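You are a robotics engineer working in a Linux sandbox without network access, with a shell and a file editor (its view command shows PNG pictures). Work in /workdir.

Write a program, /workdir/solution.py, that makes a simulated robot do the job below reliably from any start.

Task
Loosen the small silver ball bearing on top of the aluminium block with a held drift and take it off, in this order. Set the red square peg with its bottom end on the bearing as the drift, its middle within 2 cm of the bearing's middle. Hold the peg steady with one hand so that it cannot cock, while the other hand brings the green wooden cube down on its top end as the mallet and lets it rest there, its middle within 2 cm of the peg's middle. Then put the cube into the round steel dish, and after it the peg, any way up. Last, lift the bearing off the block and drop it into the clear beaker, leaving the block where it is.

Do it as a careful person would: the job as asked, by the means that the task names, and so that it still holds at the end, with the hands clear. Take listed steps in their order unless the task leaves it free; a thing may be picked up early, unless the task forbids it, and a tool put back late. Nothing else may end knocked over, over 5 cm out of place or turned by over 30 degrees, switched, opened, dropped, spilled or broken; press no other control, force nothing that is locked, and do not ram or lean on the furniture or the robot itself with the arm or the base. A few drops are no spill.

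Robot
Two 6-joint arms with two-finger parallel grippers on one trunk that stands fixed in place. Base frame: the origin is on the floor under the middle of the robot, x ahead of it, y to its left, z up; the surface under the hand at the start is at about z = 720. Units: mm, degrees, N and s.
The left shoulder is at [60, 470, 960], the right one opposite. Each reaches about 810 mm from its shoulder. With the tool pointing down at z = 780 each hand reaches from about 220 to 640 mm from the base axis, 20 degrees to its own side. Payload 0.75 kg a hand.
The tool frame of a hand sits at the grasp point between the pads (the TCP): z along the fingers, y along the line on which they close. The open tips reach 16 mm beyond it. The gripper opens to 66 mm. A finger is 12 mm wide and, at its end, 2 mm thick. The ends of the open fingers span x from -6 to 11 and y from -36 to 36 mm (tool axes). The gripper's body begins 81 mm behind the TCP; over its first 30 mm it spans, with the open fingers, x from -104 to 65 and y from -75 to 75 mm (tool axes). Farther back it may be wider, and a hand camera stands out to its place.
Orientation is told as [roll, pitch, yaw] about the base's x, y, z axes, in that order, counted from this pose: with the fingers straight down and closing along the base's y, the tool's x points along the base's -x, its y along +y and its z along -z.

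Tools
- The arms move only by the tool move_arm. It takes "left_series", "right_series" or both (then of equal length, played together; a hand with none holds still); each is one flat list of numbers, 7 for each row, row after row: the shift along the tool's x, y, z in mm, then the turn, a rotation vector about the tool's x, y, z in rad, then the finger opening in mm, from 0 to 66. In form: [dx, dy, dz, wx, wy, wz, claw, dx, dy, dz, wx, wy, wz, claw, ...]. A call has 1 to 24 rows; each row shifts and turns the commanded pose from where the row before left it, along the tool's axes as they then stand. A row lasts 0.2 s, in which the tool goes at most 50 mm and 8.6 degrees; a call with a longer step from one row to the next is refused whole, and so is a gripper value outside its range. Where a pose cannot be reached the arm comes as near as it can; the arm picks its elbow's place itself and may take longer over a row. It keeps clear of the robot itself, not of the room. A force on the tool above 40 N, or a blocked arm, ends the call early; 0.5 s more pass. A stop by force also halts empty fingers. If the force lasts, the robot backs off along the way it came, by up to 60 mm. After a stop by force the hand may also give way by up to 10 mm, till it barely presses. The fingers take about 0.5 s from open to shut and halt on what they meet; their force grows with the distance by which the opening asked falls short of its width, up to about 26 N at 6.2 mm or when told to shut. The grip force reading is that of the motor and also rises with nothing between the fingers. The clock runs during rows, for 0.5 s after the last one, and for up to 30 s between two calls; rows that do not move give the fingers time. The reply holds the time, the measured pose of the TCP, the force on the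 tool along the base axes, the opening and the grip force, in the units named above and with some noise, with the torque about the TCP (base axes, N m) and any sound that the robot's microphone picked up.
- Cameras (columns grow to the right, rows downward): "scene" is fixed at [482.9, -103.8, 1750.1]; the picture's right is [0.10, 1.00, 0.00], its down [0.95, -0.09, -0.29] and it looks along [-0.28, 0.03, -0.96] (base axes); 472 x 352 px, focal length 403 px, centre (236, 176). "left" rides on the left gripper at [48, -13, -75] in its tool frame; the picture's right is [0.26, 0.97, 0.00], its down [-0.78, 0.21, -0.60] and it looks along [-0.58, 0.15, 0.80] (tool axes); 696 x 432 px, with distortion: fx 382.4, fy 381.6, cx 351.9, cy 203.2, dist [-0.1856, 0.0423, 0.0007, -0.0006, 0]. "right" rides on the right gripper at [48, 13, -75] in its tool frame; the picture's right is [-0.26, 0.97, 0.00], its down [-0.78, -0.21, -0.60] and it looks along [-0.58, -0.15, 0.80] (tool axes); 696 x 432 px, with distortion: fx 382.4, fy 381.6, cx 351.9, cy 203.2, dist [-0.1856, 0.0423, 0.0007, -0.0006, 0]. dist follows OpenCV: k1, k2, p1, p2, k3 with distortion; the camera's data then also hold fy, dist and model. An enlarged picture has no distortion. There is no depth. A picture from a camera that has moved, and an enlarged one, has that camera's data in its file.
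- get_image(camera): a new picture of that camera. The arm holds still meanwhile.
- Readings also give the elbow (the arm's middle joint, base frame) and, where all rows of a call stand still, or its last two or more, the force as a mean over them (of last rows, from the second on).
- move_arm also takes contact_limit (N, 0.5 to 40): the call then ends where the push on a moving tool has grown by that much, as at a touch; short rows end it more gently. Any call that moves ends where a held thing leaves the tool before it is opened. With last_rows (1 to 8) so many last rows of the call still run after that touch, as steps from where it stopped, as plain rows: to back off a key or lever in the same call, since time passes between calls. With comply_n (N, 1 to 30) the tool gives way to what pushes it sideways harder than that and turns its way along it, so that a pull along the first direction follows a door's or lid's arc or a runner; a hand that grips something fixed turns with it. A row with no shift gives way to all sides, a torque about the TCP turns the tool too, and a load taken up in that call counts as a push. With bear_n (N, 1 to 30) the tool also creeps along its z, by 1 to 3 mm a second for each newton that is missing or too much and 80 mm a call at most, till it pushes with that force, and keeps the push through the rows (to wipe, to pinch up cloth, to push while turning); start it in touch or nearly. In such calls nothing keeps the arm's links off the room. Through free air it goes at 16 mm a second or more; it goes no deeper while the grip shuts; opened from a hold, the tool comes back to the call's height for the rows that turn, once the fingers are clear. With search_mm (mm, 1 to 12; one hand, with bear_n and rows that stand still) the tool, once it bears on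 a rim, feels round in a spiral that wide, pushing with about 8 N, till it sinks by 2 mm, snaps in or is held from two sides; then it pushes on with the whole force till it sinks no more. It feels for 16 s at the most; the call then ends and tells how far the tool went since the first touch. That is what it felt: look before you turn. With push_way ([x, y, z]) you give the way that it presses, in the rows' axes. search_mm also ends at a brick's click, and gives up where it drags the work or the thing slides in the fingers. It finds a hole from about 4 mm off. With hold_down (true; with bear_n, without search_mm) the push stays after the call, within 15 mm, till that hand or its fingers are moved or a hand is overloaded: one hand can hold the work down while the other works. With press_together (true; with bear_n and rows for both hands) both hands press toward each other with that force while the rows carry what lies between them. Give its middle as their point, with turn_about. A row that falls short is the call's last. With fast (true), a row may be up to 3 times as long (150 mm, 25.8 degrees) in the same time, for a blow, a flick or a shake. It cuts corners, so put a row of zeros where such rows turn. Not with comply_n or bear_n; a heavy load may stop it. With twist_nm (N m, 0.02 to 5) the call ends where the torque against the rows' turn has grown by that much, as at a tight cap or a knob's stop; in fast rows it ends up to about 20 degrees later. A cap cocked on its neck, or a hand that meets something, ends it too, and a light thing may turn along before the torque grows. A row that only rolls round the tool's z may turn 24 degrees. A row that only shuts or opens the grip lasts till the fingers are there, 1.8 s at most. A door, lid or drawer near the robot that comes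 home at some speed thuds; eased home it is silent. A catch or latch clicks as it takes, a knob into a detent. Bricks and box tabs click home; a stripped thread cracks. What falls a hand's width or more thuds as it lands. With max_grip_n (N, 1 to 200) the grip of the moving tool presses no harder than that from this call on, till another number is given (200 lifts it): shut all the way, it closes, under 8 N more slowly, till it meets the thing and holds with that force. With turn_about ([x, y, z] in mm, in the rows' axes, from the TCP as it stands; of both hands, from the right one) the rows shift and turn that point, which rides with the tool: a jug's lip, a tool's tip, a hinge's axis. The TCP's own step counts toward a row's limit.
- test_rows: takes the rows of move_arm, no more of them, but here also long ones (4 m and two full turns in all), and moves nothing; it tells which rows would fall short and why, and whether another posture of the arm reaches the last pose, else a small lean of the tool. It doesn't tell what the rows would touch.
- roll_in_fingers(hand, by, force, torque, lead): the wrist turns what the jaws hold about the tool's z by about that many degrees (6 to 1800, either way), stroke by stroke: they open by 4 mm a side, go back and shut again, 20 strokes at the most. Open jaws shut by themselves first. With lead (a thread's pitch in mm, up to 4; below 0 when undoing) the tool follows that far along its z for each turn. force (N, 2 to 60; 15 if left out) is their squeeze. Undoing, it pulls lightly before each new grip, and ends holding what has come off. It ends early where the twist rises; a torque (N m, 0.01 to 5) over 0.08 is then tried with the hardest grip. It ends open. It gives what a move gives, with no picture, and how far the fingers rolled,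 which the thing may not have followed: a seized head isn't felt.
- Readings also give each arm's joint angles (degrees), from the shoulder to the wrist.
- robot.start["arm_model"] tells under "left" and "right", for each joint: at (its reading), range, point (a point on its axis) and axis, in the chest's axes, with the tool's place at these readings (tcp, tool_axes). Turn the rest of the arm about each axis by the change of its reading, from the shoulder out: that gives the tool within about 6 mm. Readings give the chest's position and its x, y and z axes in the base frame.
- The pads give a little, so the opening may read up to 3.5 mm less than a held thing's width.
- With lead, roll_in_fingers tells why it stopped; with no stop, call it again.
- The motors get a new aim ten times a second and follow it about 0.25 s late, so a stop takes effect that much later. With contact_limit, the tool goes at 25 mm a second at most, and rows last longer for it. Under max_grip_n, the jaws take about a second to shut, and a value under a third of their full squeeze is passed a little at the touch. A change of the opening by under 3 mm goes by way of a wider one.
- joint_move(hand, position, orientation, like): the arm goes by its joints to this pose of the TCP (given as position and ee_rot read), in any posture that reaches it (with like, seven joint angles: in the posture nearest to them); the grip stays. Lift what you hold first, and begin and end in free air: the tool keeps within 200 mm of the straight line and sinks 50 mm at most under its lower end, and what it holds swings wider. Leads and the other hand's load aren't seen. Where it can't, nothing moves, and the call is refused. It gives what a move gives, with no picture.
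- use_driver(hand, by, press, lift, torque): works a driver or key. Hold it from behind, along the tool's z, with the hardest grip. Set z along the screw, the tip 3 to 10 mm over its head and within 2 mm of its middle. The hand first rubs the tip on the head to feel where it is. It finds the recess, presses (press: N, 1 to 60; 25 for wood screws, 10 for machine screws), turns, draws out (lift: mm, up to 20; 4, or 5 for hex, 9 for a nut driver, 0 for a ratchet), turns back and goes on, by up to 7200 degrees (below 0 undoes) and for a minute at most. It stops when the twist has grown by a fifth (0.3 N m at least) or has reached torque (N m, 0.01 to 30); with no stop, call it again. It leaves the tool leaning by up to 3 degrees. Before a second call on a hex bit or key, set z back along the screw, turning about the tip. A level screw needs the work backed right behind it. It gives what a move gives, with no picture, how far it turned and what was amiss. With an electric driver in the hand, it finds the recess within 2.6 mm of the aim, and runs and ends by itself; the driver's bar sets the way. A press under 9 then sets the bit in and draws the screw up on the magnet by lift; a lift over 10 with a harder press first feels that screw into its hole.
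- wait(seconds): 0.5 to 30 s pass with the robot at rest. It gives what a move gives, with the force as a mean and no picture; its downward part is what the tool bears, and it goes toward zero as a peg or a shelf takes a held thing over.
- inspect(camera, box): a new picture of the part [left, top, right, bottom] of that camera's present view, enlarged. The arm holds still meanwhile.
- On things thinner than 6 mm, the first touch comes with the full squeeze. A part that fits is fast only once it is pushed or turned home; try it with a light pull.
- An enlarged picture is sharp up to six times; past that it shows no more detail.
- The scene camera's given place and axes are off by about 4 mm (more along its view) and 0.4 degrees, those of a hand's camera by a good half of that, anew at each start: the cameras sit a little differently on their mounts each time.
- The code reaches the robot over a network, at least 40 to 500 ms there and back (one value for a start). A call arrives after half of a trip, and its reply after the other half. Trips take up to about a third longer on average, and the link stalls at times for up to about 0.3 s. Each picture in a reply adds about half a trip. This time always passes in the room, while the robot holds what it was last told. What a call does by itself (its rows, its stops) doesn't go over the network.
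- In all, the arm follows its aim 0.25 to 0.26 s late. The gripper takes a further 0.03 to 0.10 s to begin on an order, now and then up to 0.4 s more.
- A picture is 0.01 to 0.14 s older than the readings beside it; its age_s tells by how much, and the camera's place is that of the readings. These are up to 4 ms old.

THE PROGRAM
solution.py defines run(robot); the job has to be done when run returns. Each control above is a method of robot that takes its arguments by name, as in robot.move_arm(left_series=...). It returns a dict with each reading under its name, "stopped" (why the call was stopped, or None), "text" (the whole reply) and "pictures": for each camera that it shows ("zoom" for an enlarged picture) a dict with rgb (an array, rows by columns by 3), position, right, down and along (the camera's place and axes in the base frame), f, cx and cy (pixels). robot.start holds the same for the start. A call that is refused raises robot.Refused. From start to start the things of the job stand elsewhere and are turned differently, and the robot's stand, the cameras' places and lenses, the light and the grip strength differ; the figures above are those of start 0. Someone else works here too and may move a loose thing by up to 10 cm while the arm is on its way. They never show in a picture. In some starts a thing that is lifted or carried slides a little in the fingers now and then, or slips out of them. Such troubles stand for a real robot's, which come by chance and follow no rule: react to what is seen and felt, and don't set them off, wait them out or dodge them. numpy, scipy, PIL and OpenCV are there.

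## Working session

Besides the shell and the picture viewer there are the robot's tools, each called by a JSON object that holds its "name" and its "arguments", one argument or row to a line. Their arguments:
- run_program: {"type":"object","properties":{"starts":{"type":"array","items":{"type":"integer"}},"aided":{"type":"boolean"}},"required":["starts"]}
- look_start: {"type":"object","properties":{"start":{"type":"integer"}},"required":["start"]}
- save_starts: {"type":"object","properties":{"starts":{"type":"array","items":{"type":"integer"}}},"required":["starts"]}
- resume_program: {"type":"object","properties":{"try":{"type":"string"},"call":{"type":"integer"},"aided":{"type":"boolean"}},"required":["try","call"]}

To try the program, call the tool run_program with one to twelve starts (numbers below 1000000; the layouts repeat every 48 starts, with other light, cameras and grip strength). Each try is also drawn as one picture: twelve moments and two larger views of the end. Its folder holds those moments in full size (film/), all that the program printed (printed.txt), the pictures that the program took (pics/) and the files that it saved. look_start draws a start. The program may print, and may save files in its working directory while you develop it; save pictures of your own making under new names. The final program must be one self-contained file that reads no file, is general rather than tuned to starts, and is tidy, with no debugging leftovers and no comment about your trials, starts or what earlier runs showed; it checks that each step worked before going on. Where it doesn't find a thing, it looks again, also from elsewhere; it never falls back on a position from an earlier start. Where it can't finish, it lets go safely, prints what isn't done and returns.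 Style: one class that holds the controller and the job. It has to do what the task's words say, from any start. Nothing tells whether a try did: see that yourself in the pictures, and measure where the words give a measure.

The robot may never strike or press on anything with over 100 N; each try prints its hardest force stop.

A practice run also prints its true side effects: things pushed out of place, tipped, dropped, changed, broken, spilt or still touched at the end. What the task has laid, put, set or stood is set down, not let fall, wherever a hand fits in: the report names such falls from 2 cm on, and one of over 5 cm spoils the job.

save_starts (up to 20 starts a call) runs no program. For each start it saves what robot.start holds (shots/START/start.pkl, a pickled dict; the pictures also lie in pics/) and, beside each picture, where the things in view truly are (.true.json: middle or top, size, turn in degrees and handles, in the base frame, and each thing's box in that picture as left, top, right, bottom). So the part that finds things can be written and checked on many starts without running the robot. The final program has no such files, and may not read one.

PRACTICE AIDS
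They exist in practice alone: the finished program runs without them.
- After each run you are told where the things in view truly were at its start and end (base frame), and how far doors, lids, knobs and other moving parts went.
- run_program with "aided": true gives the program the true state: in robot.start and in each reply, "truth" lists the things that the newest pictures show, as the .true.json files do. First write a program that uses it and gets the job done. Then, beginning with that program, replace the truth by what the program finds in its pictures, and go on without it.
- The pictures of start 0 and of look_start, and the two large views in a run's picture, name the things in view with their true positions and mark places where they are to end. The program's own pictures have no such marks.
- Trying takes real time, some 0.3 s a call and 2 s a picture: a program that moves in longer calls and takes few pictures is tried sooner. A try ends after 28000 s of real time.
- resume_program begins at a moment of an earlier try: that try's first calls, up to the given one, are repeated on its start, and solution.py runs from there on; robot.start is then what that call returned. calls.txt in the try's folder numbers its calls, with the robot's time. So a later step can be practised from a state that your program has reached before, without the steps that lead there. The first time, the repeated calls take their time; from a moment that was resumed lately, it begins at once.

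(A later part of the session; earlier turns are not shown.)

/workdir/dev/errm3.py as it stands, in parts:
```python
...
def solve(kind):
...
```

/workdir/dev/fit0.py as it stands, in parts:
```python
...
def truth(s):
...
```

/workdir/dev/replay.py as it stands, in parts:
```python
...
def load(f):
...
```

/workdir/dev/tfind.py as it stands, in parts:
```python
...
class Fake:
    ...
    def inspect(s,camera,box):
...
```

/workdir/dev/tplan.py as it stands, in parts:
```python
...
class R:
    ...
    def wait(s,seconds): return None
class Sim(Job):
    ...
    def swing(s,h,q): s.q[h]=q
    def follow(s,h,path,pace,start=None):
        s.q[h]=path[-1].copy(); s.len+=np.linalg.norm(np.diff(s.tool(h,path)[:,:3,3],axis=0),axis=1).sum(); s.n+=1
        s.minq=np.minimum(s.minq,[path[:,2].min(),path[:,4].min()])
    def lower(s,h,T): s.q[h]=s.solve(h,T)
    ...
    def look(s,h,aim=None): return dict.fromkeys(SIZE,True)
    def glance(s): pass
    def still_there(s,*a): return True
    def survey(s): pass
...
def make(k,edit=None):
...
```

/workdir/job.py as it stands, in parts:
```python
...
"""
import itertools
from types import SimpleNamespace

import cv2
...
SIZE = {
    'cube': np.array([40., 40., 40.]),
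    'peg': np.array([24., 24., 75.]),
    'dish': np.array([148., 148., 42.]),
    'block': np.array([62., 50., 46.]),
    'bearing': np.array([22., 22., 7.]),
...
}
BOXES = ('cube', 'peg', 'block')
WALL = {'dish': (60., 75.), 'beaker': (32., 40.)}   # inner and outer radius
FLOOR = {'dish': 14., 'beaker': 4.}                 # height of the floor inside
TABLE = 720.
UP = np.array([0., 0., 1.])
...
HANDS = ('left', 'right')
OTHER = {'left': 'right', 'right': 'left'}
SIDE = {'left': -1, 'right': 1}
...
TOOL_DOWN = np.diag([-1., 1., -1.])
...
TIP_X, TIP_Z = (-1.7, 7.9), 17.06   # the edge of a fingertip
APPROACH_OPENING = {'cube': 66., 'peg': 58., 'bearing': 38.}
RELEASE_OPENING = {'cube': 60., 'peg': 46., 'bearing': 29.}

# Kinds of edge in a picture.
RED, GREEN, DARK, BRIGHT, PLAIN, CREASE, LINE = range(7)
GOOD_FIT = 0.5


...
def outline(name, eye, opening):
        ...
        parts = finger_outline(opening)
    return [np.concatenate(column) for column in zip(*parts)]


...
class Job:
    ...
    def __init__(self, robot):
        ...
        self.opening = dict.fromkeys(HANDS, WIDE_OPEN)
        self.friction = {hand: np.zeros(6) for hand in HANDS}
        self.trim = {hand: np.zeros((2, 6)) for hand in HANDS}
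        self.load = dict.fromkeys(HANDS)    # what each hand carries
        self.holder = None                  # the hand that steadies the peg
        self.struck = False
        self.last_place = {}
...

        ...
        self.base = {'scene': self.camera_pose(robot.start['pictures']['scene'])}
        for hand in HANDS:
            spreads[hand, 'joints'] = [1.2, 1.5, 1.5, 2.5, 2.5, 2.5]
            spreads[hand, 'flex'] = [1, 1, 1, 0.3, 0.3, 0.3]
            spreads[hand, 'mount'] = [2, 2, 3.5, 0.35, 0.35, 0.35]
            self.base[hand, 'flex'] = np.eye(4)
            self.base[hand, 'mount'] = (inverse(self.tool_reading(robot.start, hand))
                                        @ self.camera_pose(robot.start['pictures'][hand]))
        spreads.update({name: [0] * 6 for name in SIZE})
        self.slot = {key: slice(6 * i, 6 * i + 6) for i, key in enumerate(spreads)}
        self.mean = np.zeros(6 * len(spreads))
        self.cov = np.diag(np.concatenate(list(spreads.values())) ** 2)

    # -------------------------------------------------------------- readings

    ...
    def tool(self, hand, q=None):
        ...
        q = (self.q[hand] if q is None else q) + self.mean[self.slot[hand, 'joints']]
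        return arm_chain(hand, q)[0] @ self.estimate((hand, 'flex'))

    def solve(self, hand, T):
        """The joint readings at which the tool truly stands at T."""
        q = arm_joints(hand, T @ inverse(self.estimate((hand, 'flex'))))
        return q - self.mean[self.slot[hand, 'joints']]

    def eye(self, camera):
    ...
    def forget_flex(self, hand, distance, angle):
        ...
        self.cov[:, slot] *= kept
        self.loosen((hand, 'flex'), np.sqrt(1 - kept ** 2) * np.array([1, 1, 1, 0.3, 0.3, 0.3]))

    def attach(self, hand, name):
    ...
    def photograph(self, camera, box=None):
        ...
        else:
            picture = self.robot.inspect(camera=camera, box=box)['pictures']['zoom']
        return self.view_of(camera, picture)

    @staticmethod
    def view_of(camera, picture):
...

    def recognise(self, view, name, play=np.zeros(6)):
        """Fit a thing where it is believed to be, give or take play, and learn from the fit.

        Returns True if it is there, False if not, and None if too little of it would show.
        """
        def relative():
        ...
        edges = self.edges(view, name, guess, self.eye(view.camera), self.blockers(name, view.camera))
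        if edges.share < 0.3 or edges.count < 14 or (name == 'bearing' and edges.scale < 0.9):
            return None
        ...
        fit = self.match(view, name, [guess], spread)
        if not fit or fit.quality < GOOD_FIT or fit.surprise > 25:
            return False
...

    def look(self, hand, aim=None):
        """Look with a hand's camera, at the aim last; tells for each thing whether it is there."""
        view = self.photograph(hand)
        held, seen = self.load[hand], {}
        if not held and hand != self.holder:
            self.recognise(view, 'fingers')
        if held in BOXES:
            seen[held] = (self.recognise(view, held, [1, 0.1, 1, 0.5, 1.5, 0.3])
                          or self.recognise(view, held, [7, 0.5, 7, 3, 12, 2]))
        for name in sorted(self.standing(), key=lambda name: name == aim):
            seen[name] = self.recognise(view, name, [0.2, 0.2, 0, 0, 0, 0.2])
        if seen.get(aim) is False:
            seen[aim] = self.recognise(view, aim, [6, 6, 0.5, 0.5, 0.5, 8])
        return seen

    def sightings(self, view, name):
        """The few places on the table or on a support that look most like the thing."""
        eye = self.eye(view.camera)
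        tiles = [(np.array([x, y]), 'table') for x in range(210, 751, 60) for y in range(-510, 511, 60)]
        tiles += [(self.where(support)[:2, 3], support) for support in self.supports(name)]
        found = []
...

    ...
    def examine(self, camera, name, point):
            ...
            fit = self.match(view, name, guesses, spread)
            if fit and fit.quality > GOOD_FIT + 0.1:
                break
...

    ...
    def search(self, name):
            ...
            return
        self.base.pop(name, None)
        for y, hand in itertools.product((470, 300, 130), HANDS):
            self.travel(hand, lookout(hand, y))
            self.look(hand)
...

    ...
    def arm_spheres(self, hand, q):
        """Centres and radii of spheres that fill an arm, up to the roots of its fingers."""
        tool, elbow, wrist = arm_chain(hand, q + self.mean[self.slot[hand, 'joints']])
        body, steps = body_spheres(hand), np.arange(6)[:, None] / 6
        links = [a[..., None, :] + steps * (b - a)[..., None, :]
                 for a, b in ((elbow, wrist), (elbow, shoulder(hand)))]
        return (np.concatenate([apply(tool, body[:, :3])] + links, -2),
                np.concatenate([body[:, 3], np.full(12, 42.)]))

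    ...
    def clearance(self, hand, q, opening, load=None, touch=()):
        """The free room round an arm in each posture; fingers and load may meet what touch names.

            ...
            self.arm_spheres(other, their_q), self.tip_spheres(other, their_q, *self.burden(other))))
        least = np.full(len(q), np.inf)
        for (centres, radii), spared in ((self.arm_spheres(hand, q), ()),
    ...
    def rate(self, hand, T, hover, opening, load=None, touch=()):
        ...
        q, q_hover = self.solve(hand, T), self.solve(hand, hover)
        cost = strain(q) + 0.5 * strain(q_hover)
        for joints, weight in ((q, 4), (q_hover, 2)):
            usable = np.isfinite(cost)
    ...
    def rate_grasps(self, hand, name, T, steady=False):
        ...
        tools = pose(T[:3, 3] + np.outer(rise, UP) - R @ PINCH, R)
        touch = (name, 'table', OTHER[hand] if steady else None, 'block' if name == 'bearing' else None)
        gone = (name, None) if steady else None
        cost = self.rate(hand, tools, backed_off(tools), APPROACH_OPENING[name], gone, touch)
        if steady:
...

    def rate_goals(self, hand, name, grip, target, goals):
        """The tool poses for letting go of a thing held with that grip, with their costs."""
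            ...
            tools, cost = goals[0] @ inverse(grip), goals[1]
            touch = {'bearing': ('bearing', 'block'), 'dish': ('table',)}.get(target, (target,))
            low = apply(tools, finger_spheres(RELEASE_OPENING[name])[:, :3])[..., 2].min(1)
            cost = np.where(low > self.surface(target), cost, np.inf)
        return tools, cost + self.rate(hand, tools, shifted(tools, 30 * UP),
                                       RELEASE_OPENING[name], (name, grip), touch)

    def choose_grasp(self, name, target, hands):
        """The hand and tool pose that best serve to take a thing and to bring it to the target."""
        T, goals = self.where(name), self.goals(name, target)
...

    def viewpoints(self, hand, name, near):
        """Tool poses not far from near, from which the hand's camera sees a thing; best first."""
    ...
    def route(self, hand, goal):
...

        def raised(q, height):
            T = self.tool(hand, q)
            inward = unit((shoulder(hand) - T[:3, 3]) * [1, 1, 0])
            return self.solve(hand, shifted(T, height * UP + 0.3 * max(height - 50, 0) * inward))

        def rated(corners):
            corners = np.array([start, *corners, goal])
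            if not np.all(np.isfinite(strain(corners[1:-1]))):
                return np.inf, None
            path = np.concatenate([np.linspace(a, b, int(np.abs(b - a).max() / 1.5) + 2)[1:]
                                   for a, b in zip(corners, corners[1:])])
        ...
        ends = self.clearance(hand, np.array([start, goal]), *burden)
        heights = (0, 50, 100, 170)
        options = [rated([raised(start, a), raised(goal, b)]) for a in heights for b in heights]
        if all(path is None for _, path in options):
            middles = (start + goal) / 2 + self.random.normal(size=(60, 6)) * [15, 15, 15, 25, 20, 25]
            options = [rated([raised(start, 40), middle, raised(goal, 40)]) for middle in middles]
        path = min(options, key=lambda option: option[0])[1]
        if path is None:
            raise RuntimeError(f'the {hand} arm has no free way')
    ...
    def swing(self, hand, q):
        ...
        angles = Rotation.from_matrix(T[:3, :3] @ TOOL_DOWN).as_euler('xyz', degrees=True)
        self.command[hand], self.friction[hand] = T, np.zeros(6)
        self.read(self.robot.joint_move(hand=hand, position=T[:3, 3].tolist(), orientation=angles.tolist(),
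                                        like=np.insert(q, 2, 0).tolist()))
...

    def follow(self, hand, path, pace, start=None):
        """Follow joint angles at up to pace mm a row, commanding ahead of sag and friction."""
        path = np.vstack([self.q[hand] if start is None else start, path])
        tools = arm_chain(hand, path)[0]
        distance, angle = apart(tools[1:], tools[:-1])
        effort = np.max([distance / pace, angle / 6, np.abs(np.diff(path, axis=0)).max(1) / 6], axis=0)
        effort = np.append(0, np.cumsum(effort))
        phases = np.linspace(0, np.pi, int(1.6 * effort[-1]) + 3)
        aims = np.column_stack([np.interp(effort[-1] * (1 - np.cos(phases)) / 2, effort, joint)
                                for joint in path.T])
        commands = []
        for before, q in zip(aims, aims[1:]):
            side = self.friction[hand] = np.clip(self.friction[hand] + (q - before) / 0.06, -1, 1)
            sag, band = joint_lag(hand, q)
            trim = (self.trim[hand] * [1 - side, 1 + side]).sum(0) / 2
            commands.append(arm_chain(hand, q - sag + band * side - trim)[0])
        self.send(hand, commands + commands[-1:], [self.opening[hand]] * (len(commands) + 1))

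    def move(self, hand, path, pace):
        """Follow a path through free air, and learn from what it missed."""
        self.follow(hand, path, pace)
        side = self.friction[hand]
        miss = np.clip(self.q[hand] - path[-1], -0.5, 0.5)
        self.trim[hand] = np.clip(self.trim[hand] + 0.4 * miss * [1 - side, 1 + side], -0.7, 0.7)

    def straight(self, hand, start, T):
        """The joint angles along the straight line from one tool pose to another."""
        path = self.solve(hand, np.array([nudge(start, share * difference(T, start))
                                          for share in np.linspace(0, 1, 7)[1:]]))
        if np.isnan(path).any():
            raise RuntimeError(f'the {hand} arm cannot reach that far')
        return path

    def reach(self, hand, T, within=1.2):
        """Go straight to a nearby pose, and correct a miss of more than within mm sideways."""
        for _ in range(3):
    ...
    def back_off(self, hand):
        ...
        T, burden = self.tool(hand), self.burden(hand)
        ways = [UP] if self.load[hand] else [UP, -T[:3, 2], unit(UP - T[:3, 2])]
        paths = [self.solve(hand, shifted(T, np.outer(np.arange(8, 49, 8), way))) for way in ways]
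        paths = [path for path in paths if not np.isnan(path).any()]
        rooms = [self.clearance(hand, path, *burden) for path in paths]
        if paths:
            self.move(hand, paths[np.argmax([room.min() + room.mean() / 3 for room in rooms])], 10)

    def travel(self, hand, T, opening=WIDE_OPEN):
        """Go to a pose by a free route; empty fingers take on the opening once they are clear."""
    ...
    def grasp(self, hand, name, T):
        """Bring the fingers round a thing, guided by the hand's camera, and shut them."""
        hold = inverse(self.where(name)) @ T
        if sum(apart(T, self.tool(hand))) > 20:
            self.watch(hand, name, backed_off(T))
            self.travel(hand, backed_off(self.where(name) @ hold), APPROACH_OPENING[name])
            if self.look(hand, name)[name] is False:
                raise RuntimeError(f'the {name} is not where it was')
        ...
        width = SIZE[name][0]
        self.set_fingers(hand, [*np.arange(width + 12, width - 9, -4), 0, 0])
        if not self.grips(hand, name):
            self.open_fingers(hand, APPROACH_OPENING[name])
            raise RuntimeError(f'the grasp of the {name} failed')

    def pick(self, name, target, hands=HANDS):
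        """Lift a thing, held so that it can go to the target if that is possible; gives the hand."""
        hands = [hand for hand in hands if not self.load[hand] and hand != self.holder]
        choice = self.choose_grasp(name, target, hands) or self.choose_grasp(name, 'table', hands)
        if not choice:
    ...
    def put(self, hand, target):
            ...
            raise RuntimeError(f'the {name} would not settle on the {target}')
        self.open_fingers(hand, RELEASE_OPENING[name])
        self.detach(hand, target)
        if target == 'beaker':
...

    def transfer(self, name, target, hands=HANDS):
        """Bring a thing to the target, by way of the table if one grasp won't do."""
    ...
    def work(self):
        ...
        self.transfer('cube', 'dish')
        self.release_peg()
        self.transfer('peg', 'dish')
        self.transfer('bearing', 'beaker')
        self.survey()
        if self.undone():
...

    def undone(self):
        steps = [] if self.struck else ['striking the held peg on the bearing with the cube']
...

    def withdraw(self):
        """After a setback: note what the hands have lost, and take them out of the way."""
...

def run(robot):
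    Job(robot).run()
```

View /workdir/dev/m.png

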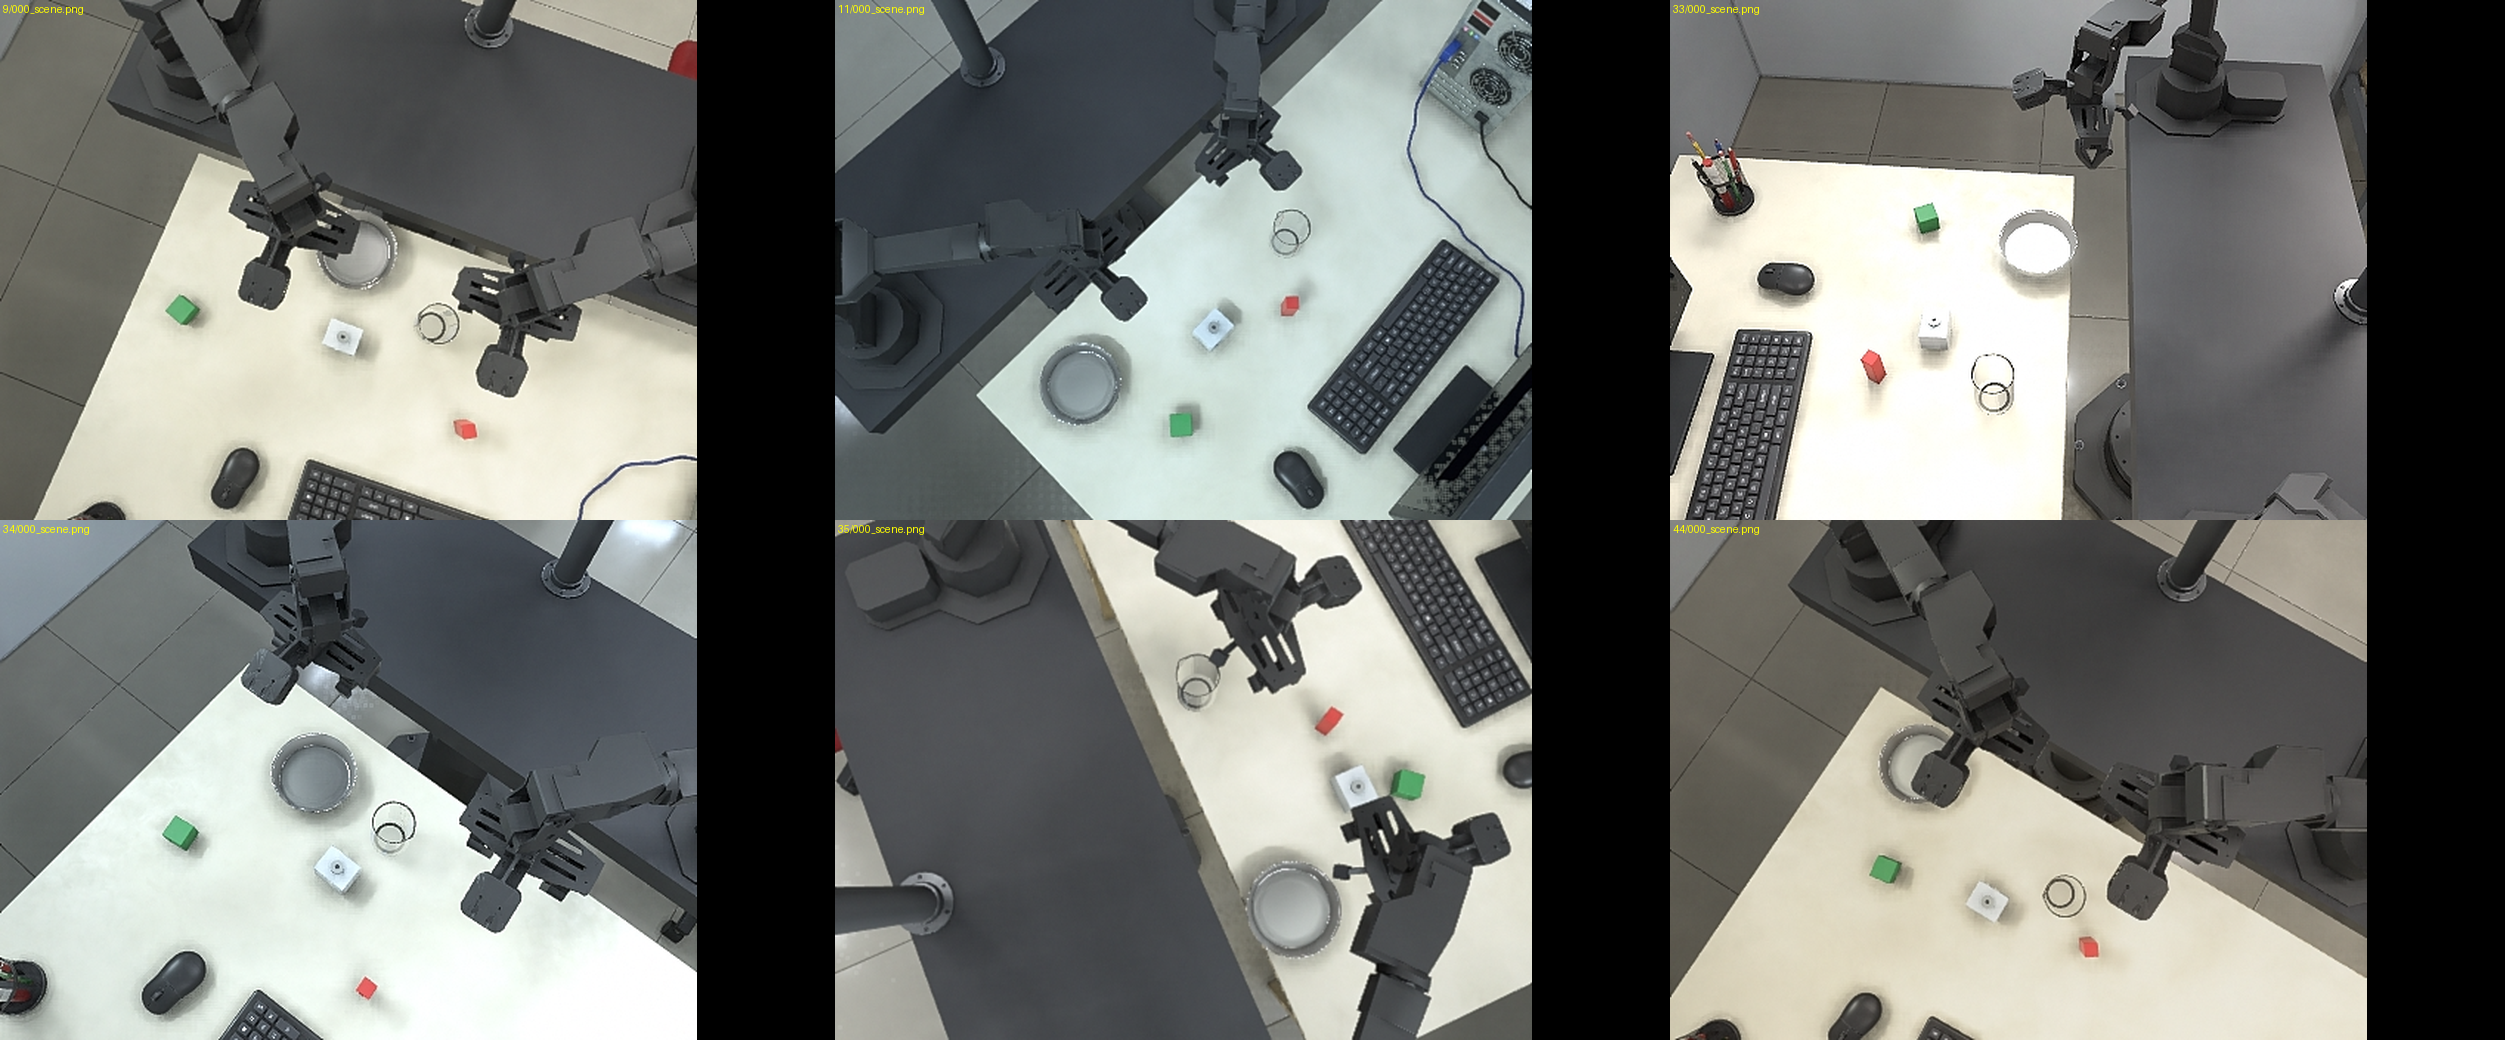

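```bash
cd /workdir; export OMP_NUM_THREADS=1 OPENBLAS_NUM_THREADS=1; python3 - <<'E'
import sys; sys.path[:0]=['/workdir','/workdir/dev']
from tplan import *
print(sorted(round(np.linalg.norm(truth(k)['cube'][:2,3]-truth(k)['block'][:2,3])) for k in range(48)))
print(sorted(round(np.linalg.norm(truth(k)['peg'][:2,3]-truth(k)['block'][:2,3])) for k in range(48)))
print(sorted(round(np.linalg.norm(truth(k)['beaker'][:2,3]-truth(k)['block'][:2,3])) for k in range(48)))
j=make(34)
for h in HANDS: j.swing(h,arm_joints(h,lookout(h)))
r0=j.route
def route(h,g):
    try: return r0(h,g)
    except RuntimeError:
        print(j.q[h],g,j.tool(h)[:3,3],j.tool(h,g)[:3,3],j.clearance(h,np.array([j.q[h],g]),*j.burden(h)),strain(j.q[h]),strain(g))
        p=np.linspace(j.q[h],g,20); print(j.clearance(h,p,*j.burden(h)))
        for H in (0,50,100,170):
            T=j.tool(h); inward = unit((shoulder(h) - T[:3, 3]) * [1, 1, 0]); print(j.solve(h,shifted(T,H*UP+.3*max(H-50,0)*inward)))
        raise
j.route=route
try: j.work()
except RuntimeError as e: print(e,j.out)
E
```

```text
[88, 91, 95, 104, 115, 118, 120, 122, 139, 141, 143, 148, 160, 166, 168, 171, 173, 176, 187, 188, 192, 196, 196, 216, 219, 226, 231, 237, 240, 240, 241, 247, 253, 253, 259, 261, 262, 263, 269, 272, 278, 287, 302, 303, 309, 310, 313, 320]
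[58, 64, 78, 84, 86, 91, 91, 96, 118, 119, 120, 121, 122, 125, 126, 130, 130, 131, 135, 139, 139, 146, 152, 152, 155, 169, 174, 177, 178, 191, 191, 192, 193, 193, 196, 196, 198, 204, 212, 221, 223, 242, 256, 261, 263, 267, 269, 277]
[112, 125, 127, 132, 149, 153, 157, 162, 162, 162, 163, 166, 174, 179, 182, 185, 190, 196, 199, 200, 203, 204, 205, 207, 221, 226, 227, 228, 230, 230, 232, 232, 233, 233, 235, 244, 244, 250, 262, 267, 276, 280, 282, 289, 297, 303, 304, 313]
[49. 45. 39.  0. 76. -1.] [ 51.  31.  92. -16.  63. -61.] [469.  -1. 971.] [ 374. -161.  826.] [ 3. 42.] inf 0.0
[ 3. 10. 17. 24. 33. 43. 40. 32. 27. 25. 27. 33. 41. 53. 60. 55. 49. 45. 43. 42.]
[49. 45. 39.  0. 76. -1.]
[49. nan nan nan nan nan]
[49. nan nan nan nan nan]
[49. nan nan nan nan nan]
the right arm has no free way ['pe:l30/44/0.1', '>bea:l30/38/0.0', 'pe:l60/24/0.3', 'cu:r20/49/0.0', '>peg:r20/11/0.2', 'cu:r20/13/0.2']
```

```bash
cd /workdir; cp job.py dev/job_v2.py; python3 - <<'E'
s=open('job.py').read()
def rep(a,b,n=1):
    global s
    assert s.count(a)==n,(s.count(a),a)
    s=s.replace(a,b)
def between(a,b,new):
    global s
    i=s.index(a); j=s.index(b,i); assert s.count(a)==1,a
    s=s[:i]+new+s[j:]
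rep("import itertools\n","import itertools\nfrom contextlib import contextmanager\n")
rep("""BOXES = ('cube', 'peg', 'block')
""","""BOXES = ('cube', 'peg', 'block')
APPARENT = {'cube': 0.975, 'peg': 0.987, 'block': 0.992, 'bearing': 0.98}   # size in pictures
""")
rep("""APPROACH_OPENING = {'cube': 66., 'peg': 58., 'bearing': 38.}
RELEASE_OPENING = {'cube': 60., 'peg': 46., 'bearing': 29.}
""","""OPENING = {'cube': (52., 66.), 'peg': (36., 56.), 'bearing': (30., 38.)}    # least and best

# How far the readings of an arm may be off: shifts and turns, or joint by joint.
ARM_ERRORS = {'base': [4, 1.5, 2, 0.1, 0.1, 0.3], 'joints': [0.6, 0.5, 0.5, 1.8, 1.8, 2.8],
              'flex': [1, 1, 1, 0.3, 0.3, 0.3], 'mount': [2, 2, 3.5, 0.35, 0.35, 0.35]}
""")
rep("GOOD_FIT = 0.5\n","FAIR_FIT = {'dish': 0.38, 'beaker': 0.42, 'fingers': 0.5, 'bearing': 0.5, **dict.fromkeys(BOXES, 0.5)}\nGOOD_FIT = 0.6\n")
rep("""    return [np.concatenate(column) for column in zip(*parts)]
""","""    points, *rest = [np.concatenate(column) for column in zip(*parts)]
    return [points * APPARENT.get(name, 1), *rest]
""")
between("            spreads[hand, 'joints'] = [1.2","            self.base[hand, 'mount'] =","""            spreads.update({(hand, part): spread for part, spread in ARM_ERRORS.items()})
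            self.base[hand, 'base'] = self.base[hand, 'flex'] = np.eye(4)
""")
rep("""        self.friction = {hand: np.zeros(6) for hand in HANDS}
""","")
rep("""        self.holder = None                  # the hand that steadies the peg
""","""        self.holder = None                  # the hand that is steadying the peg
        self.mallet = None                  # the hand that is to wield the cube
""")
rep("""        return arm_chain(hand, q)[0] @ self.estimate((hand, 'flex'))
""","""        return self.estimate((hand, 'base')) @ arm_chain(hand, q)[0] @ self.estimate((hand, 'flex'))
""")
rep("""        q = arm_joints(hand, T @ inverse(self.estimate((hand, 'flex'))))
        return q - self.mean[self.slot[hand, 'joints']]
""","""        T = inverse(self.estimate((hand, 'base'))) @ T @ inverse(self.estimate((hand, 'flex')))
        return arm_joints(hand, T) - self.mean[self.slot[hand, 'joints']]
""")
rep("np.sqrt(1 - kept ** 2) * np.array([1, 1, 1, 0.3, 0.3, 0.3]))\n","""np.sqrt(1 - kept ** 2) * np.array(ARM_ERRORS['flex']))

    def doubt(self, hand):
        \"\"\"Trust less in what has been learnt about an arm.\"\"\"
        for part in ('base', 'joints', 'flex'):
            self.loosen((hand, part), 0.6 * np.array(ARM_ERRORS[part]))
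""")
rep("""            picture = self.robot.inspect(camera=camera, box=box)['pictures']['zoom']
""","""            picture = self.robot.inspect(camera=camera, box=box)['pictures']['zoom']
        if camera in HANDS:
            self.q[camera] = arm_joints(camera, self.camera_pose(picture) @ inverse(self.base[camera, 'mount']))
""")
rep("""    def recognise(self, view, name, play=np.zeros(6)):
        \"\"\"Fit a thing where it is believed to be, give or take play, and learn from the fit.

        Returns True if it is there, False if not, and None if too little of it would show.
        \"\"\"""","""    def recognise(self, view, name, play=np.zeros(6), strict=False):
        \"\"\"Fit a thing where it is believed to be, give or take play, and learn from the fit.

        Returns True if it is there, False if not, and None if too little of it would show.
        \"\"\"""")
rep("        if edges.share < 0.3 or edges.count < 14 or","        if edges.share < (0.6 if strict else 0.3) or edges.count < 14 or")
rep("        if not fit or fit.quality < GOOD_FIT or fit.surprise > 25:","        if not fit or fit.quality < (GOOD_FIT if strict else FAIR_FIT[name]) or fit.surprise > (14 if strict else 25):")
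between("    def look(self, hand, aim=None):","    def sightings(",'''    def look(self, hand, aim=None):
        """Look with a hand's camera; tells whether its load and the aim are there."""
        view = self.photograph(hand)
        held, seen = self.load[hand], {}
        if not held and hand != self.holder:
            self.recognise(view, 'fingers', strict=True)
        if held in BOXES:
            seen[held] = (self.recognise(view, held, [1, 0.1, 1, 0.5, 1.5, 0.3])
                          or self.recognise(view, held, [8, 0.5, 8, 3, 12, 2]))
        if aim in SIZE:
            seen[aim] = self.recognise(view, aim, STILL)
        for name in self.standing():
            if name != aim:
                self.recognise(view, name, STILL, strict=True)
        if seen.get(aim) is False:
            self.doubt(hand)
            seen[aim] = self.recognise(view, aim, [6, 6, 0.5, 1, 1, 8])
        return seen

''')
rep("GOOD_FIT = 0.6\n","GOOD_FIT = 0.6\nSTILL = [0.2, 0.2, 0, 0, 0, 0.2]    # how far a thing at rest may stray between two looks\n")
rep("fit.quality > GOOD_FIT + 0.1:","fit.quality > GOOD_FIT:")
rep("""        self.base.pop(name, None)
        for y, hand in itertools.product((470, 300, 130), HANDS):
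""","""        self.release_peg()
        self.base.pop(name, None)
        for y, hand in itertools.product((470, 300, 130), HANDS):
""")
rep("""        for hand in HANDS:
            self.look(hand)

    # -------------------------------------------------------------- planning
""","""        for hand in HANDS:
            self.look(hand)

    # -------------------------------------------------------------- planning

    @contextmanager
    def supposing(self, hand, T, width=WIDE_OPEN):
        \"\"\"Plan for a while as if the hand stood empty at T.\"\"\"
        before = self.q[hand], self.width[hand], self.load[hand]
        self.q[hand], self.width[hand], self.load[hand] = self.solve(hand, T), width, None
        yield
        self.q[hand], self.width[hand], self.load[hand] = before
""")
rep("""        tool, elbow, wrist = arm_chain(hand, q + self.mean[self.slot[hand, 'joints']])
""","""        _, elbow, wrist = arm_chain(hand, q)
""")
rep("np.concatenate([apply(tool, body[:, :3])] + links, -2)","np.concatenate([apply(self.tool(hand, q), body[:, :3])] + links, -2)")
between("""        \"\"\"The free room round an arm in each posture;""","        least = np.full(len(q), np.inf)",'''        """The free room round an arm in each posture; fingers and load may meet what touch names."""
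        other = OTHER[hand]
        their_centres, their_radii = map(np.concatenate, zip(
            self.arm_spheres(other, self.q[other]), self.tip_spheres(other, self.q[other], *self.burden(other))))
''')
rep("        for joints, weight in ((q, 4), (q_hover, 2)):","        for joints, weight in ((q, 6), (q_hover, 3)):")
between("        touch = (name, 'table', OTHER[hand] if steady else None","    def rate_goals(",'''        touch = (name, 'table', 'block') if name == 'bearing' else (name, 'table')
        cost = self.rate(hand, tools, backed_off(tools), OPENING[name][0], (name, None) if steady else None, touch)
        if steady:
            return tools, cost + ((np.abs(tilts) - 62) / 15) ** 2
        return tools, cost + ((tilts - 5) / (25 if name == 'bearing' else 45)) ** 2 + (rise - rise.min()) / 10

    def rate_holds(self, T, count):
        """The best few tool poses that steady a peg at T, with costs that count the mallet's room."""
        holder = OTHER[self.mallet]
        with self.supposing(self.mallet, lookout(self.mallet)):
            tools, costs = self.rate_grasps(holder, 'peg', T, steady=True)
        costs += shortfall(unit(tools[:, :2, 2]) @ [0, SIDE[holder]], -0.2, 0.8)
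        best = np.argsort(costs)[:count]
        R = turn(1, -20) @ TOOL_DOWN
        grip = inverse(pose(-R @ PINCH, R))
        blows = pose(T[:3, 3] + 57.5 * UP, turn(2, np.arange(0, 360, 15))) @ inverse(grip)
        for i in best[np.isfinite(costs[best])]:
            with self.supposing(holder, tools[i], SIZE['peg'][0]):
                costs[i] += self.rate(self.mallet, blows, shifted(blows, 30 * UP), OPENING['cube'][0],
                                      ('cube', grip), ('peg',)).min()
        return tools[best], costs[best]

    def table_spots(self, name):
        """A few free places on the table, with costs; the cube belongs on the mallet's side."""
        spots = np.array(list(itertools.product(range(320, 541, 44), range(-270, 271, 45))))
        others = np.array([self.where(other)[:2, 3] for other in self.standing() if other != name])
        radii = [SIZE[other][0] / 2 + 25 * (other == 'block') for other in self.standing() if other != name]
        side = -160 * SIDE[self.mallet] if name == 'cube' else 0
        costs = (np.abs(spots - [430, side]) @ [1 / 300, 1 / 150] + self.random.uniform(0, 0.2, len(spots))
                 + 8 * shortfall(cdist(spots, others) - radii, 30, 110).sum(1))
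        return [(spots[i], costs[i]) for i in np.argsort(costs)[:8]]

    def goals(self, name, target):
        """The poses in which a thing may be set down on or in the target, with their costs."""
        if target == 'table':
            spots = self.table_spots(name)
        elif target == 'dish':
            # The cube goes to one side, so that the peg finds room on the other.
            rings = {24: 0} if name == 'cube' else {26: 0, 38: 0.3}
            spots = [(self.where(target)[:2, 3] + radius * way, cost) for radius, cost in rings.items()
                     for way in turn(2, np.arange(0, 360, 30))[:, :2, 0]]
        else:
            spots = [(self.where(target)[:2, 3], 0)]
        yaws = np.arange(0, 360, 10 if len(spots) == 1 else 15)
        stances = [(np.eye(3), 0 * yaws)]
        if (name, target) == ('peg', 'bearing'):
            centre = np.append(spots[0][0], self.surface(target) + SIZE[name][2] / 2)
            holds = np.tile([self.rate_holds(pose(centre, R), 2)[1].min() for R in turn(2, yaws[yaws < 90])], 4)
            stances = [(np.eye(3), holds)]
        elif name == 'peg':
            # Lying on the table with its top end toward the robot, it is easy to stand up.
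            lying = 4 + 3 * np.cos(np.radians(yaws)) if target == 'table' else 0.5 + 0 * yaws
            stances += [(turn(1, 90), lying)] + [(turn(0, 180), 0 * yaws)] * self.struck
        poses = [pose(np.append(xy, self.surface(target) + half_height(name, R)), turn(2, yaws) @ R)
                 for (R, _), (xy, _) in itertools.product(stances, spots)]
        costs = [a + b for (_, a), (_, b) in itertools.product(stances, spots)]
        return np.concatenate(poses), np.concatenate(costs)

''')
rep("""            touch = {'bearing': ('bearing', 'block'), 'dish': ('table',)}.get(target, (target,))
            low = apply(tools, finger_spheres(RELEASE_OPENING[name])[:, :3])[..., 2].min(1)
            cost = np.where(low > self.surface(target), cost, np.inf)
        return tools, cost + self.rate(hand, tools, shifted(tools, 30 * UP),
                                       RELEASE_OPENING[name], (name, grip), touch)
""","""            touch = {'bearing': ('bearing', 'block'), 'dish': ('table',)}.get(target, (target,))
            low = apply(tools, finger_spheres(OPENING[name][0])[:, :3])[..., 2].min(1)
            cost = np.where(low > self.surface(target), cost, np.inf)
        cost = cost + strain(self.solve(hand, tools))
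        cheap = np.argsort(cost)[:300]
        tools = tools[cheap]
        return tools, cost[cheap] + self.rate(hand, tools, shifted(tools, 30 * UP), OPENING[name][0], (name, grip), touch)
""")
rep("""        cost = strain(q) + 0.5 * strain(q_hover)
""","""        cost = strain(q) + 0.5 * strain(q_hover)
""")
rep("""    def viewpoints(self, hand, name, near):""","""    def roomy_opening(self, hand, name, T):
        \"\"\"The opening of the fingers round a thing, as wide as is useful and as there is room for.\"\"\"
        openings = np.linspace(*OPENING[name], 5)
        q = self.solve(hand, T[None])
        rooms = [self.clearance(hand, q, opening, (name, None), (name, 'table', 'block')[:2 + (name == 'bearing')])[0]
                 for opening in openings]
        return openings[np.argmax(np.minimum(rooms, (openings - SIZE[name][0]) / 2) + openings / 100)]

    def viewpoints(self, hand, name, near):""")
rep("""        def raised(q, height):
            T = self.tool(hand, q)
            inward = unit((shoulder(hand) - T[:3, 3]) * [1, 1, 0])
            return self.solve(hand, shifted(T, height * UP + 0.3 * max(height - 50, 0) * inward))

        def rated(corners):
            corners = np.array([start, *corners, goal])
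            if not np.all(np.isfinite(strain(corners[1:-1]))):
                return np.inf, None
""","""        def raised(q, height):
            T = self.tool(hand, q)
            inward = unit((shoulder(hand) - T[:3, 3]) * [1, 1, 0])
            return [self.solve(hand, shifted(T, height * UP + 0.3 * max(height - 30, 0) * inward))] if height else []

        def rated(corners):
            corners = np.array([start, *corners, goal])
            if not np.all(np.isfinite(strain(corners[1:-1]))):
                return np.inf, None
""")
rep("""        heights = (0, 50, 100, 170)
        options = [rated([raised(start, a), raised(goal, b)]) for a in heights for b in heights]
        if all(path is None for _, path in options):
            middles = (start + goal) / 2 + self.random.normal(size=(60, 6)) * [15, 15, 15, 25, 20, 25]
            options = [rated([raised(start, 40), middle, raised(goal, 40)]) for middle in middles]
        path = min(options, key=lambda option: option[0])[1]
""","""        heights = (0, 30, 65, 110, 170)
        options = [rated(raised(start, a) + raised(goal, b)) for a in heights for b in heights]
        if min(cost for cost, _ in options) > 12:
            for _ in range(100):
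                middle = (start + goal) / 2 + self.random.normal(size=6) * [12, 12, 15, 25, 20, 25]
                a, b = self.random.choice(heights[:3], 2)
                options.append(rated(raised(start, a) + [middle] + raised(goal, b)))
        path = min(options, key=lambda option: option[0])[1]
""")
rep("""        self.command[hand], self.friction[hand] = T, np.zeros(6)
""","""        self.command[hand] = T
""")
between("    def follow(self, hand, path, pace, start=None):","    def straight(",'''    def follow(self, hand, path, pace, start=None):
        """Follow joint angles at up to pace mm a row, commanding ahead of sag and friction.

        The last command leaves the friction out, so that the arm at rest doesn't creep on.
        Returns the way in which each joint last turned.
        """
        path = np.vstack([self.q[hand] if start is None else start, path])
        tools = arm_chain(hand, path)[0]
        distance, angle = apart(tools[1:], tools[:-1])
        effort = np.max([distance / pace, angle / 6, np.abs(np.diff(path, axis=0)).max(1) / 6], axis=0)
        effort = np.append(0, np.cumsum(effort))
        phases = np.linspace(0, np.pi, int(1.6 * effort[-1]) + 3)
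        aims = np.column_stack([np.interp(effort[-1] * (1 - np.cos(phases)) / 2, effort, joint)
                                for joint in path.T])

        def command(q, way):
            sag, band = joint_lag(hand, q)
            trim = (self.trim[hand] * [1 - way, 1 + way]).sum(0) / 2
            return arm_chain(hand, q - sag + band * way - trim)[0]

        commands, way = [], np.zeros(6)
        for before, q in zip(aims, aims[1:]):
            way = np.clip(way + (q - before) / 0.06, -1, 1)
            commands.append(command(q, way))
        commands += 3 * commands[-1:] + [command(aims[-1], np.zeros(6))]
        self.send(hand, commands, [self.opening[hand]] * len(commands))
        return way

    def move(self, hand, path, pace):
        """Follow a path through free air, and learn from what it missed."""
        way = self.follow(hand, path, pace)
        miss = np.clip(self.q[hand] - path[-1], -0.5, 0.5)
        self.trim[hand] = np.clip(self.trim[hand] + 0.4 * miss * [1 - way, 1 + way], -0.7, 0.7)

''')
between("        ways = [UP] if self.load[hand] else","        paths = [path for path in paths if not",'''        steps = np.arange(8, 41, 8)[:, None]
        if self.load[hand]:
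            veers = np.vstack([np.zeros(3), 0.6 * turn(2, np.arange(0, 360, 45))[..., 0]])
            shifts = [steps * UP + np.maximum(steps - 12, 0) * veer for veer in veers]
        else:
            shifts = [1.2 * steps * way for way in (UP, -T[:3, 2], unit(UP - T[:3, 2]))]
        paths = [self.solve(hand, shifted(T, shift)) for shift in shifts]
''')
rep("""        paths = [path for path in paths if not np.isnan(path).any()]
        rooms = [self.clearance(hand, path, *burden) for path in paths]
        if paths:
            self.move(hand, paths[np.argmax([room.min() + room.mean() / 3 for room in rooms])], 10)
""","""        paths = [path for path in paths if not np.isnan(path).any()]
        rooms = [np.minimum(self.clearance(hand, path, *burden), 25) for path in paths]
        merits = [room.min() + room.mean() / 3 - min(strain(path[-1]), 4) for room, path in zip(rooms, paths)]
        if paths:
            self.move(hand, paths[np.argmax(merits)], 10)
""")
rep("""            self.travel(hand, backed_off(self.where(name) @ hold), APPROACH_OPENING[name])
""","""            self.travel(hand, backed_off(self.where(name) @ hold), opening)
""")
rep("""        hold = inverse(self.where(name)) @ T
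""","""        hold, opening = inverse(self.where(name)) @ T, self.roomy_opening(hand, name, T)
""")
rep("""            self.open_fingers(hand, APPROACH_OPENING[name])
            raise""","""            self.open_fingers(hand, opening)
            raise""")
rep("        self.set_fingers(hand, [*np.arange(width + 12, width - 9, -4), 0, 0])","        self.set_fingers(hand, [*np.arange(min(width + 12, self.opening[hand] - 4), width - 9, -4), 0, 0])")
rep("""        hands = [hand for hand in hands if not self.load[hand] and hand != self.holder]
""","""        if name != 'cube':
            self.release_peg()
        hands = [hand for hand in hands if hand != self.holder]
""")
rep("""        self.open_fingers(hand, RELEASE_OPENING[name])
""","""        self.open_fingers(hand, self.roomy_opening(hand, name, self.tool(hand)))
""")
between("    def transfer(self, name, target","    def undone(",'''    def transfer(self, name, target):
        """Bring a thing to the target, by way of the table if one grasp won't do."""
        for _ in range(3):
            if self.rests_on(name, target):
                return
            hand = self.pick(name, target)
            self.put(hand, 'table' if self.choose_goal(hand, target) is None else target)
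            self.park(hand)
            self.release_peg()
            if self.still_there(name) is False:
                raise RuntimeError(f'the {name} is not where it was put')
        if not self.rests_on(name, target):
            raise RuntimeError(f'the {name} could not be brought to the {target}')

    def set_aside(self, name):
        self.release_peg()
        hand = self.pick(name, 'table')
        self.put(hand, 'table')
        self.park(hand)

    def lay_cube_ready(self):
        """Move the cube if it lies too near the block, or where the mallet hand can't get at it."""
        self.mallet = self.mallet or ('left' if self.where('cube')[1, 3] > 20 else 'right')
        gap = np.linalg.norm((self.where('cube') - self.where('block'))[:2, 3])
        if gap < 110 or not self.choose_grasp('cube', 'table', [self.mallet]):
            self.set_aside('cube')

    def hold_peg(self):
        """Take hold of the standing peg from the side, leaving room for the mallet."""
        hand = OTHER[self.mallet]
        tools, costs = self.rate_holds(self.where('peg'), 8)
        if not np.isfinite(costs.min()):
            self.set_aside('peg')
            raise RuntimeError('the peg could not be held as it stood')
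        self.grasp(hand, 'peg', tools[costs.argmin()])
        self.holder, self.hold = hand, self.tool(hand)
        self.steady_peg()

    def steady_peg(self):
        """Bear down lightly, so that the peg stays seated, and look at how it stands."""
        self.follow(self.holder, self.straight(self.holder, self.tool(self.holder), shifted(self.hold, -2 * UP)), 2)
        self.loosen('peg', [1.5, 1.5, 0.3, 1, 1, 2])
        if self.look(self.holder, 'peg')['peg'] is False or not self.grips(self.holder, 'peg'):
            self.release_peg()
            raise RuntimeError('the peg is not held as it should be')

    def strike(self):
        """Hold the peg with one hand while the other brings the cube to rest on it."""
        if not self.holder:
            self.hold_peg()
        self.pick('cube', 'peg', [self.mallet])
        if self.tool(self.holder)[2, 3] > self.hold[2, 3] + 0.7:
            self.steady_peg()
        self.put(self.mallet, 'peg')
        self.read(self.robot.wait(seconds=2))
        self.look(self.mallet, 'cube')
        if not (self.grips(self.holder, 'peg') and self.rests_on('cube', 'peg') and self.rests_on('peg', 'bearing')):
            raise RuntimeError('the cube does not rest on the held peg')
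        self.struck = True

    def release_peg(self):
        hand, self.holder = self.holder, None
        if hand:
            self.open_fingers(hand, self.roomy_opening(hand, 'peg', self.tool(hand)))
            self.loosen('peg', [1, 1, 0.3, 1, 1, 1])
            self.look(hand, 'peg')
            self.park(hand)

    def work(self):
        """Do what is left of the job, in its order."""
        self.survey()
        if not self.struck:
            self.lay_cube_ready()
            self.transfer('bearing', 'block')
            self.transfer('peg', 'bearing')
            self.strike()
        self.transfer('cube', 'dish')
        self.transfer('peg', 'dish')
        self.transfer('bearing', 'beaker')
        self.survey()
        if self.undone():
            raise RuntimeError('the last look shows that the job is not done')

''')
rep("""        self.mallet = None                  # the hand that is to wield the cube
""","""        self.hold = None                    # where it took hold
        self.mallet = None                  # the hand that is to wield the cube
""")
between("    def withdraw(self):","def run(robot):",'''    def withdraw(self, fully):
        """After a setback: set down what is still carried, and take the hands out of the way."""
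        self.read(self.robot.wait(seconds=1))
        for hand in HANDS:
            self.doubt(hand)
            name = self.load[hand]
            if name and not self.grips(hand, name) and not self.look(hand).get(name):
                self.last_place[name] = self.where(name)[:3, 3]
                self.load[hand] = None
                del self.base[name]
            if self.load[hand]:
                self.put(hand, 'table')
            if hand != self.holder:
                self.park(hand)
        if fully:
            self.release_peg()

    def run(self):
        troubles = (RuntimeError, self.robot.Refused)
        for hand in HANDS:
            self.swing(hand, arm_joints(hand, lookout(hand)))
        for attempt in range(10):
            try:
                if attempt:
                    self.withdraw(fully=attempt % 2 == 0)
                self.work()
                print('The job is done.')
                return
            except troubles as trouble:
                print(f'Setback: {trouble}.')
        try:
            self.withdraw(fully=True)
        except troubles as trouble:
            print(f'The hands are not clear: {trouble}.')
        print('Not done:', '; '.join(self.undone()))


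''')
open('job.py','w').write(s)
t=open('dev/tplan.py').read()
t=t.replace("s.minq=np.minimum(s.minq,[path[:,2].min(),path[:,4].min()])","s.minq=np.minimum(s.minq,[path[:,2].min(),path[:,4].min()]); return np.zeros(6)")
t=t.replace("APPROACH_OPENING[name]","s.roomy_opening(h,name,T)")
t=t.replace("    def glance(s): pass","    def glance(s): pass\n    def steady_peg(s): pass")
open('dev/tplan.py','w').write(t)
E
export OMP_NUM_THREADS=1 OPENBLAS_NUM_THREADS=1; (python3 dev/tplan.py "(9,11,26,33,7,21)" > dev/p0.txt 2>&1 &) ; python3 dev/tplan.py "(34,35,44,32,36,39,27)" > dev/p1.txt 2>&1; sleep 5; cat dev/p0.txt dev/p1.txt
```

```text
9 pe:l30/42/0.0 >bea:l30/72/0.0 pe:l-60/15/0.5 cu:r15/50/0.0 >peg:r15/16/0.0 cu:r-5/26/0.1 >dis:r-5/10/0.0 pe:r5/41/0.0 >dis:r5/17/0.0 be:l25/31/0.1 >bea:l-0/7/0.0 d6 7.7m 47 62s [49. 30.] 
11 pe:l30/4/0.2 >bea:l30/110/0.5 pe:l65/30/1.1 cu:r20/46/0.1 >peg:r20/14/0.0 cu:r20/14/0.0 >dis:r20/10/0.0 pe:r15/40/0.0 >dis:r15/17/0.0 be:l30/65/0.4 >bea:l0/6/0.0 d6 7.2m 44 34s [51. 26.] 
26 pe:l40/46/0.0 >bea:l40/56/0.1 pe:l-65/17/0.5 cu:r25/32/0.0 >peg:r25/19/0.0 cu:r25/19/0.0 >dis:r25/11/0.0 pe:r15/40/0.0 >dis:r15/17/0.0 be:l30/31/0.4 >bea:l-0/6/0.0 d6 7.5m 44 37s [56. 33.] 
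33 pe:l25/44/0.3 >tab:l25/39/0.0 pe:l5/45/0.0 >tab:l5/57/0.0 pe:l5/45/0.0 >tab:l5/57/0.0 3.9m 22 17s [58. 40.] the peg could not be brought to the bearing
7 cu:r0/25/0.2 >tab:r0/49/0.0 pe:l25/44/0.0 >bea:l25/108/0.0 pe:l-60/30/0.1 cu:r5/53/0.0 >peg:r5/16/0.0 cu:r5/26/0.0 >dis:r5/10/0.0 pe:r5/41/0.0 >dis:r5/17/0.0 be:l15/74/0.1 >bea:l0/7/0.0 d6 8.2m 52 41s [59. 37.] 
21 pe:l45/19/1.3 >bea:l45/82/0.1 pe:l-65/17/0.5 cu:r15/50/0.0 >peg:r15/20/0.0 cu:r15/19/0.0 >dis:r15/10/0.0 pe:r15/40/0.0 >dis:r15/17/0.0 be:l30/65/0.4 >bea:l-0/6/0.0 d6 7.2m 45 32s [52. 33.] 
34 pe:l30/44/0.1 >bea:l30/38/0.0 pe:l-60/25/0.3 cu:r20/49/0.0 >peg:r20/16/0.2 cu:r20/19/0.2 >dis:r20/10/0.0 pe:r25/36/0.0 >dis:r25/17/0.0 be:l20/16/0.2 >bea:l0/7/0.0 d6 7.2m 46 42s [52. 34.] 
35 cu:r15/12/0.2 >tab:r15/64/0.0 pe:r30/37/0.2 >bea:r30/107/0.0 pe:l-65/17/0.9 cu:r10/51/0.0 >peg:r10/21/0.0 cu:r10/19/0.0 >dis:r10/9/0.0 pe:r5/41/0.0 >dis:r5/17/0.0 be:r10/76/0.0 >bea:r40/10/0.2 d-8 8.2m 53 37s [60. 29.] 
44 pe:l30/44/0.0 >bea:l30/45/0.0 pe:l-55/10/0.2 cu:r25/40/0.0 >peg:r25/13/0.0 cu:r25/15/0.0 >dis:r25/11/0.0 pe:r25/40/0.0 >dis:r25/17/0.0 be:l20/30/0.3 >bea:l0/7/0.0 d6 7.1m 45 34s [53. 40.] 
32 cu:r20/11/0.2 >tab:r20/54/0.0 pe:l30/44/0.0 >bea:l30/67/0.0 pe:l-60/30/0.3 cu:r25/48/0.0 >peg:r25/16/0.0 cu:r25/19/0.0 >dis:r25/11/0.0 pe:r25/40/0.0 >dis:r25/17/0.0 be:l20/54/0.2 >bea:l0/7/0.0 d6 8.3m 52 32s [59. 33.] 
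36 pe:l30/44/0.0 >bea:l30/79/0.0 pe:l-60/30/0.2 cu:r10/19/0.4 >peg:r10/16/0.0 cu:r10/20/0.0 >dis:r10/9/0.0 pe:r5/41/0.0 >dis:r5/17/0.0 be:r10/76/0.0 >bea:r10/7/0.0 d-0 7.0m 44 40s [57. 37.] 
39 pe:r25/13/0.0 >bea:r25/106/0.0 pe:l-60/30/0.3 cu:r25/40/0.0 >peg:r25/16/0.0 cu:r25/19/0.0 >dis:r25/11/0.0 pe:r25/40/0.0 >dis:r25/17/0.0 be:l20/72/0.2 >bea:l-0/7/0.0 d6 7.3m 44 36s [58. 37.] 
27 pe:l35/45/1.0 >bea:l35/58/0.3 pe:l65/19/1.2 cu:r-15/46/0.0 >peg:r-15/14/0.0 cu:r-15/14/0.0 >dis:r-15/10/0.0 pe:r5/41/0.0 >dis:r5/17/0.0 be:r10/76/0.0 >bea:r10/7/0.0 d0 7.7m 44 48s [52. 21.] 
```

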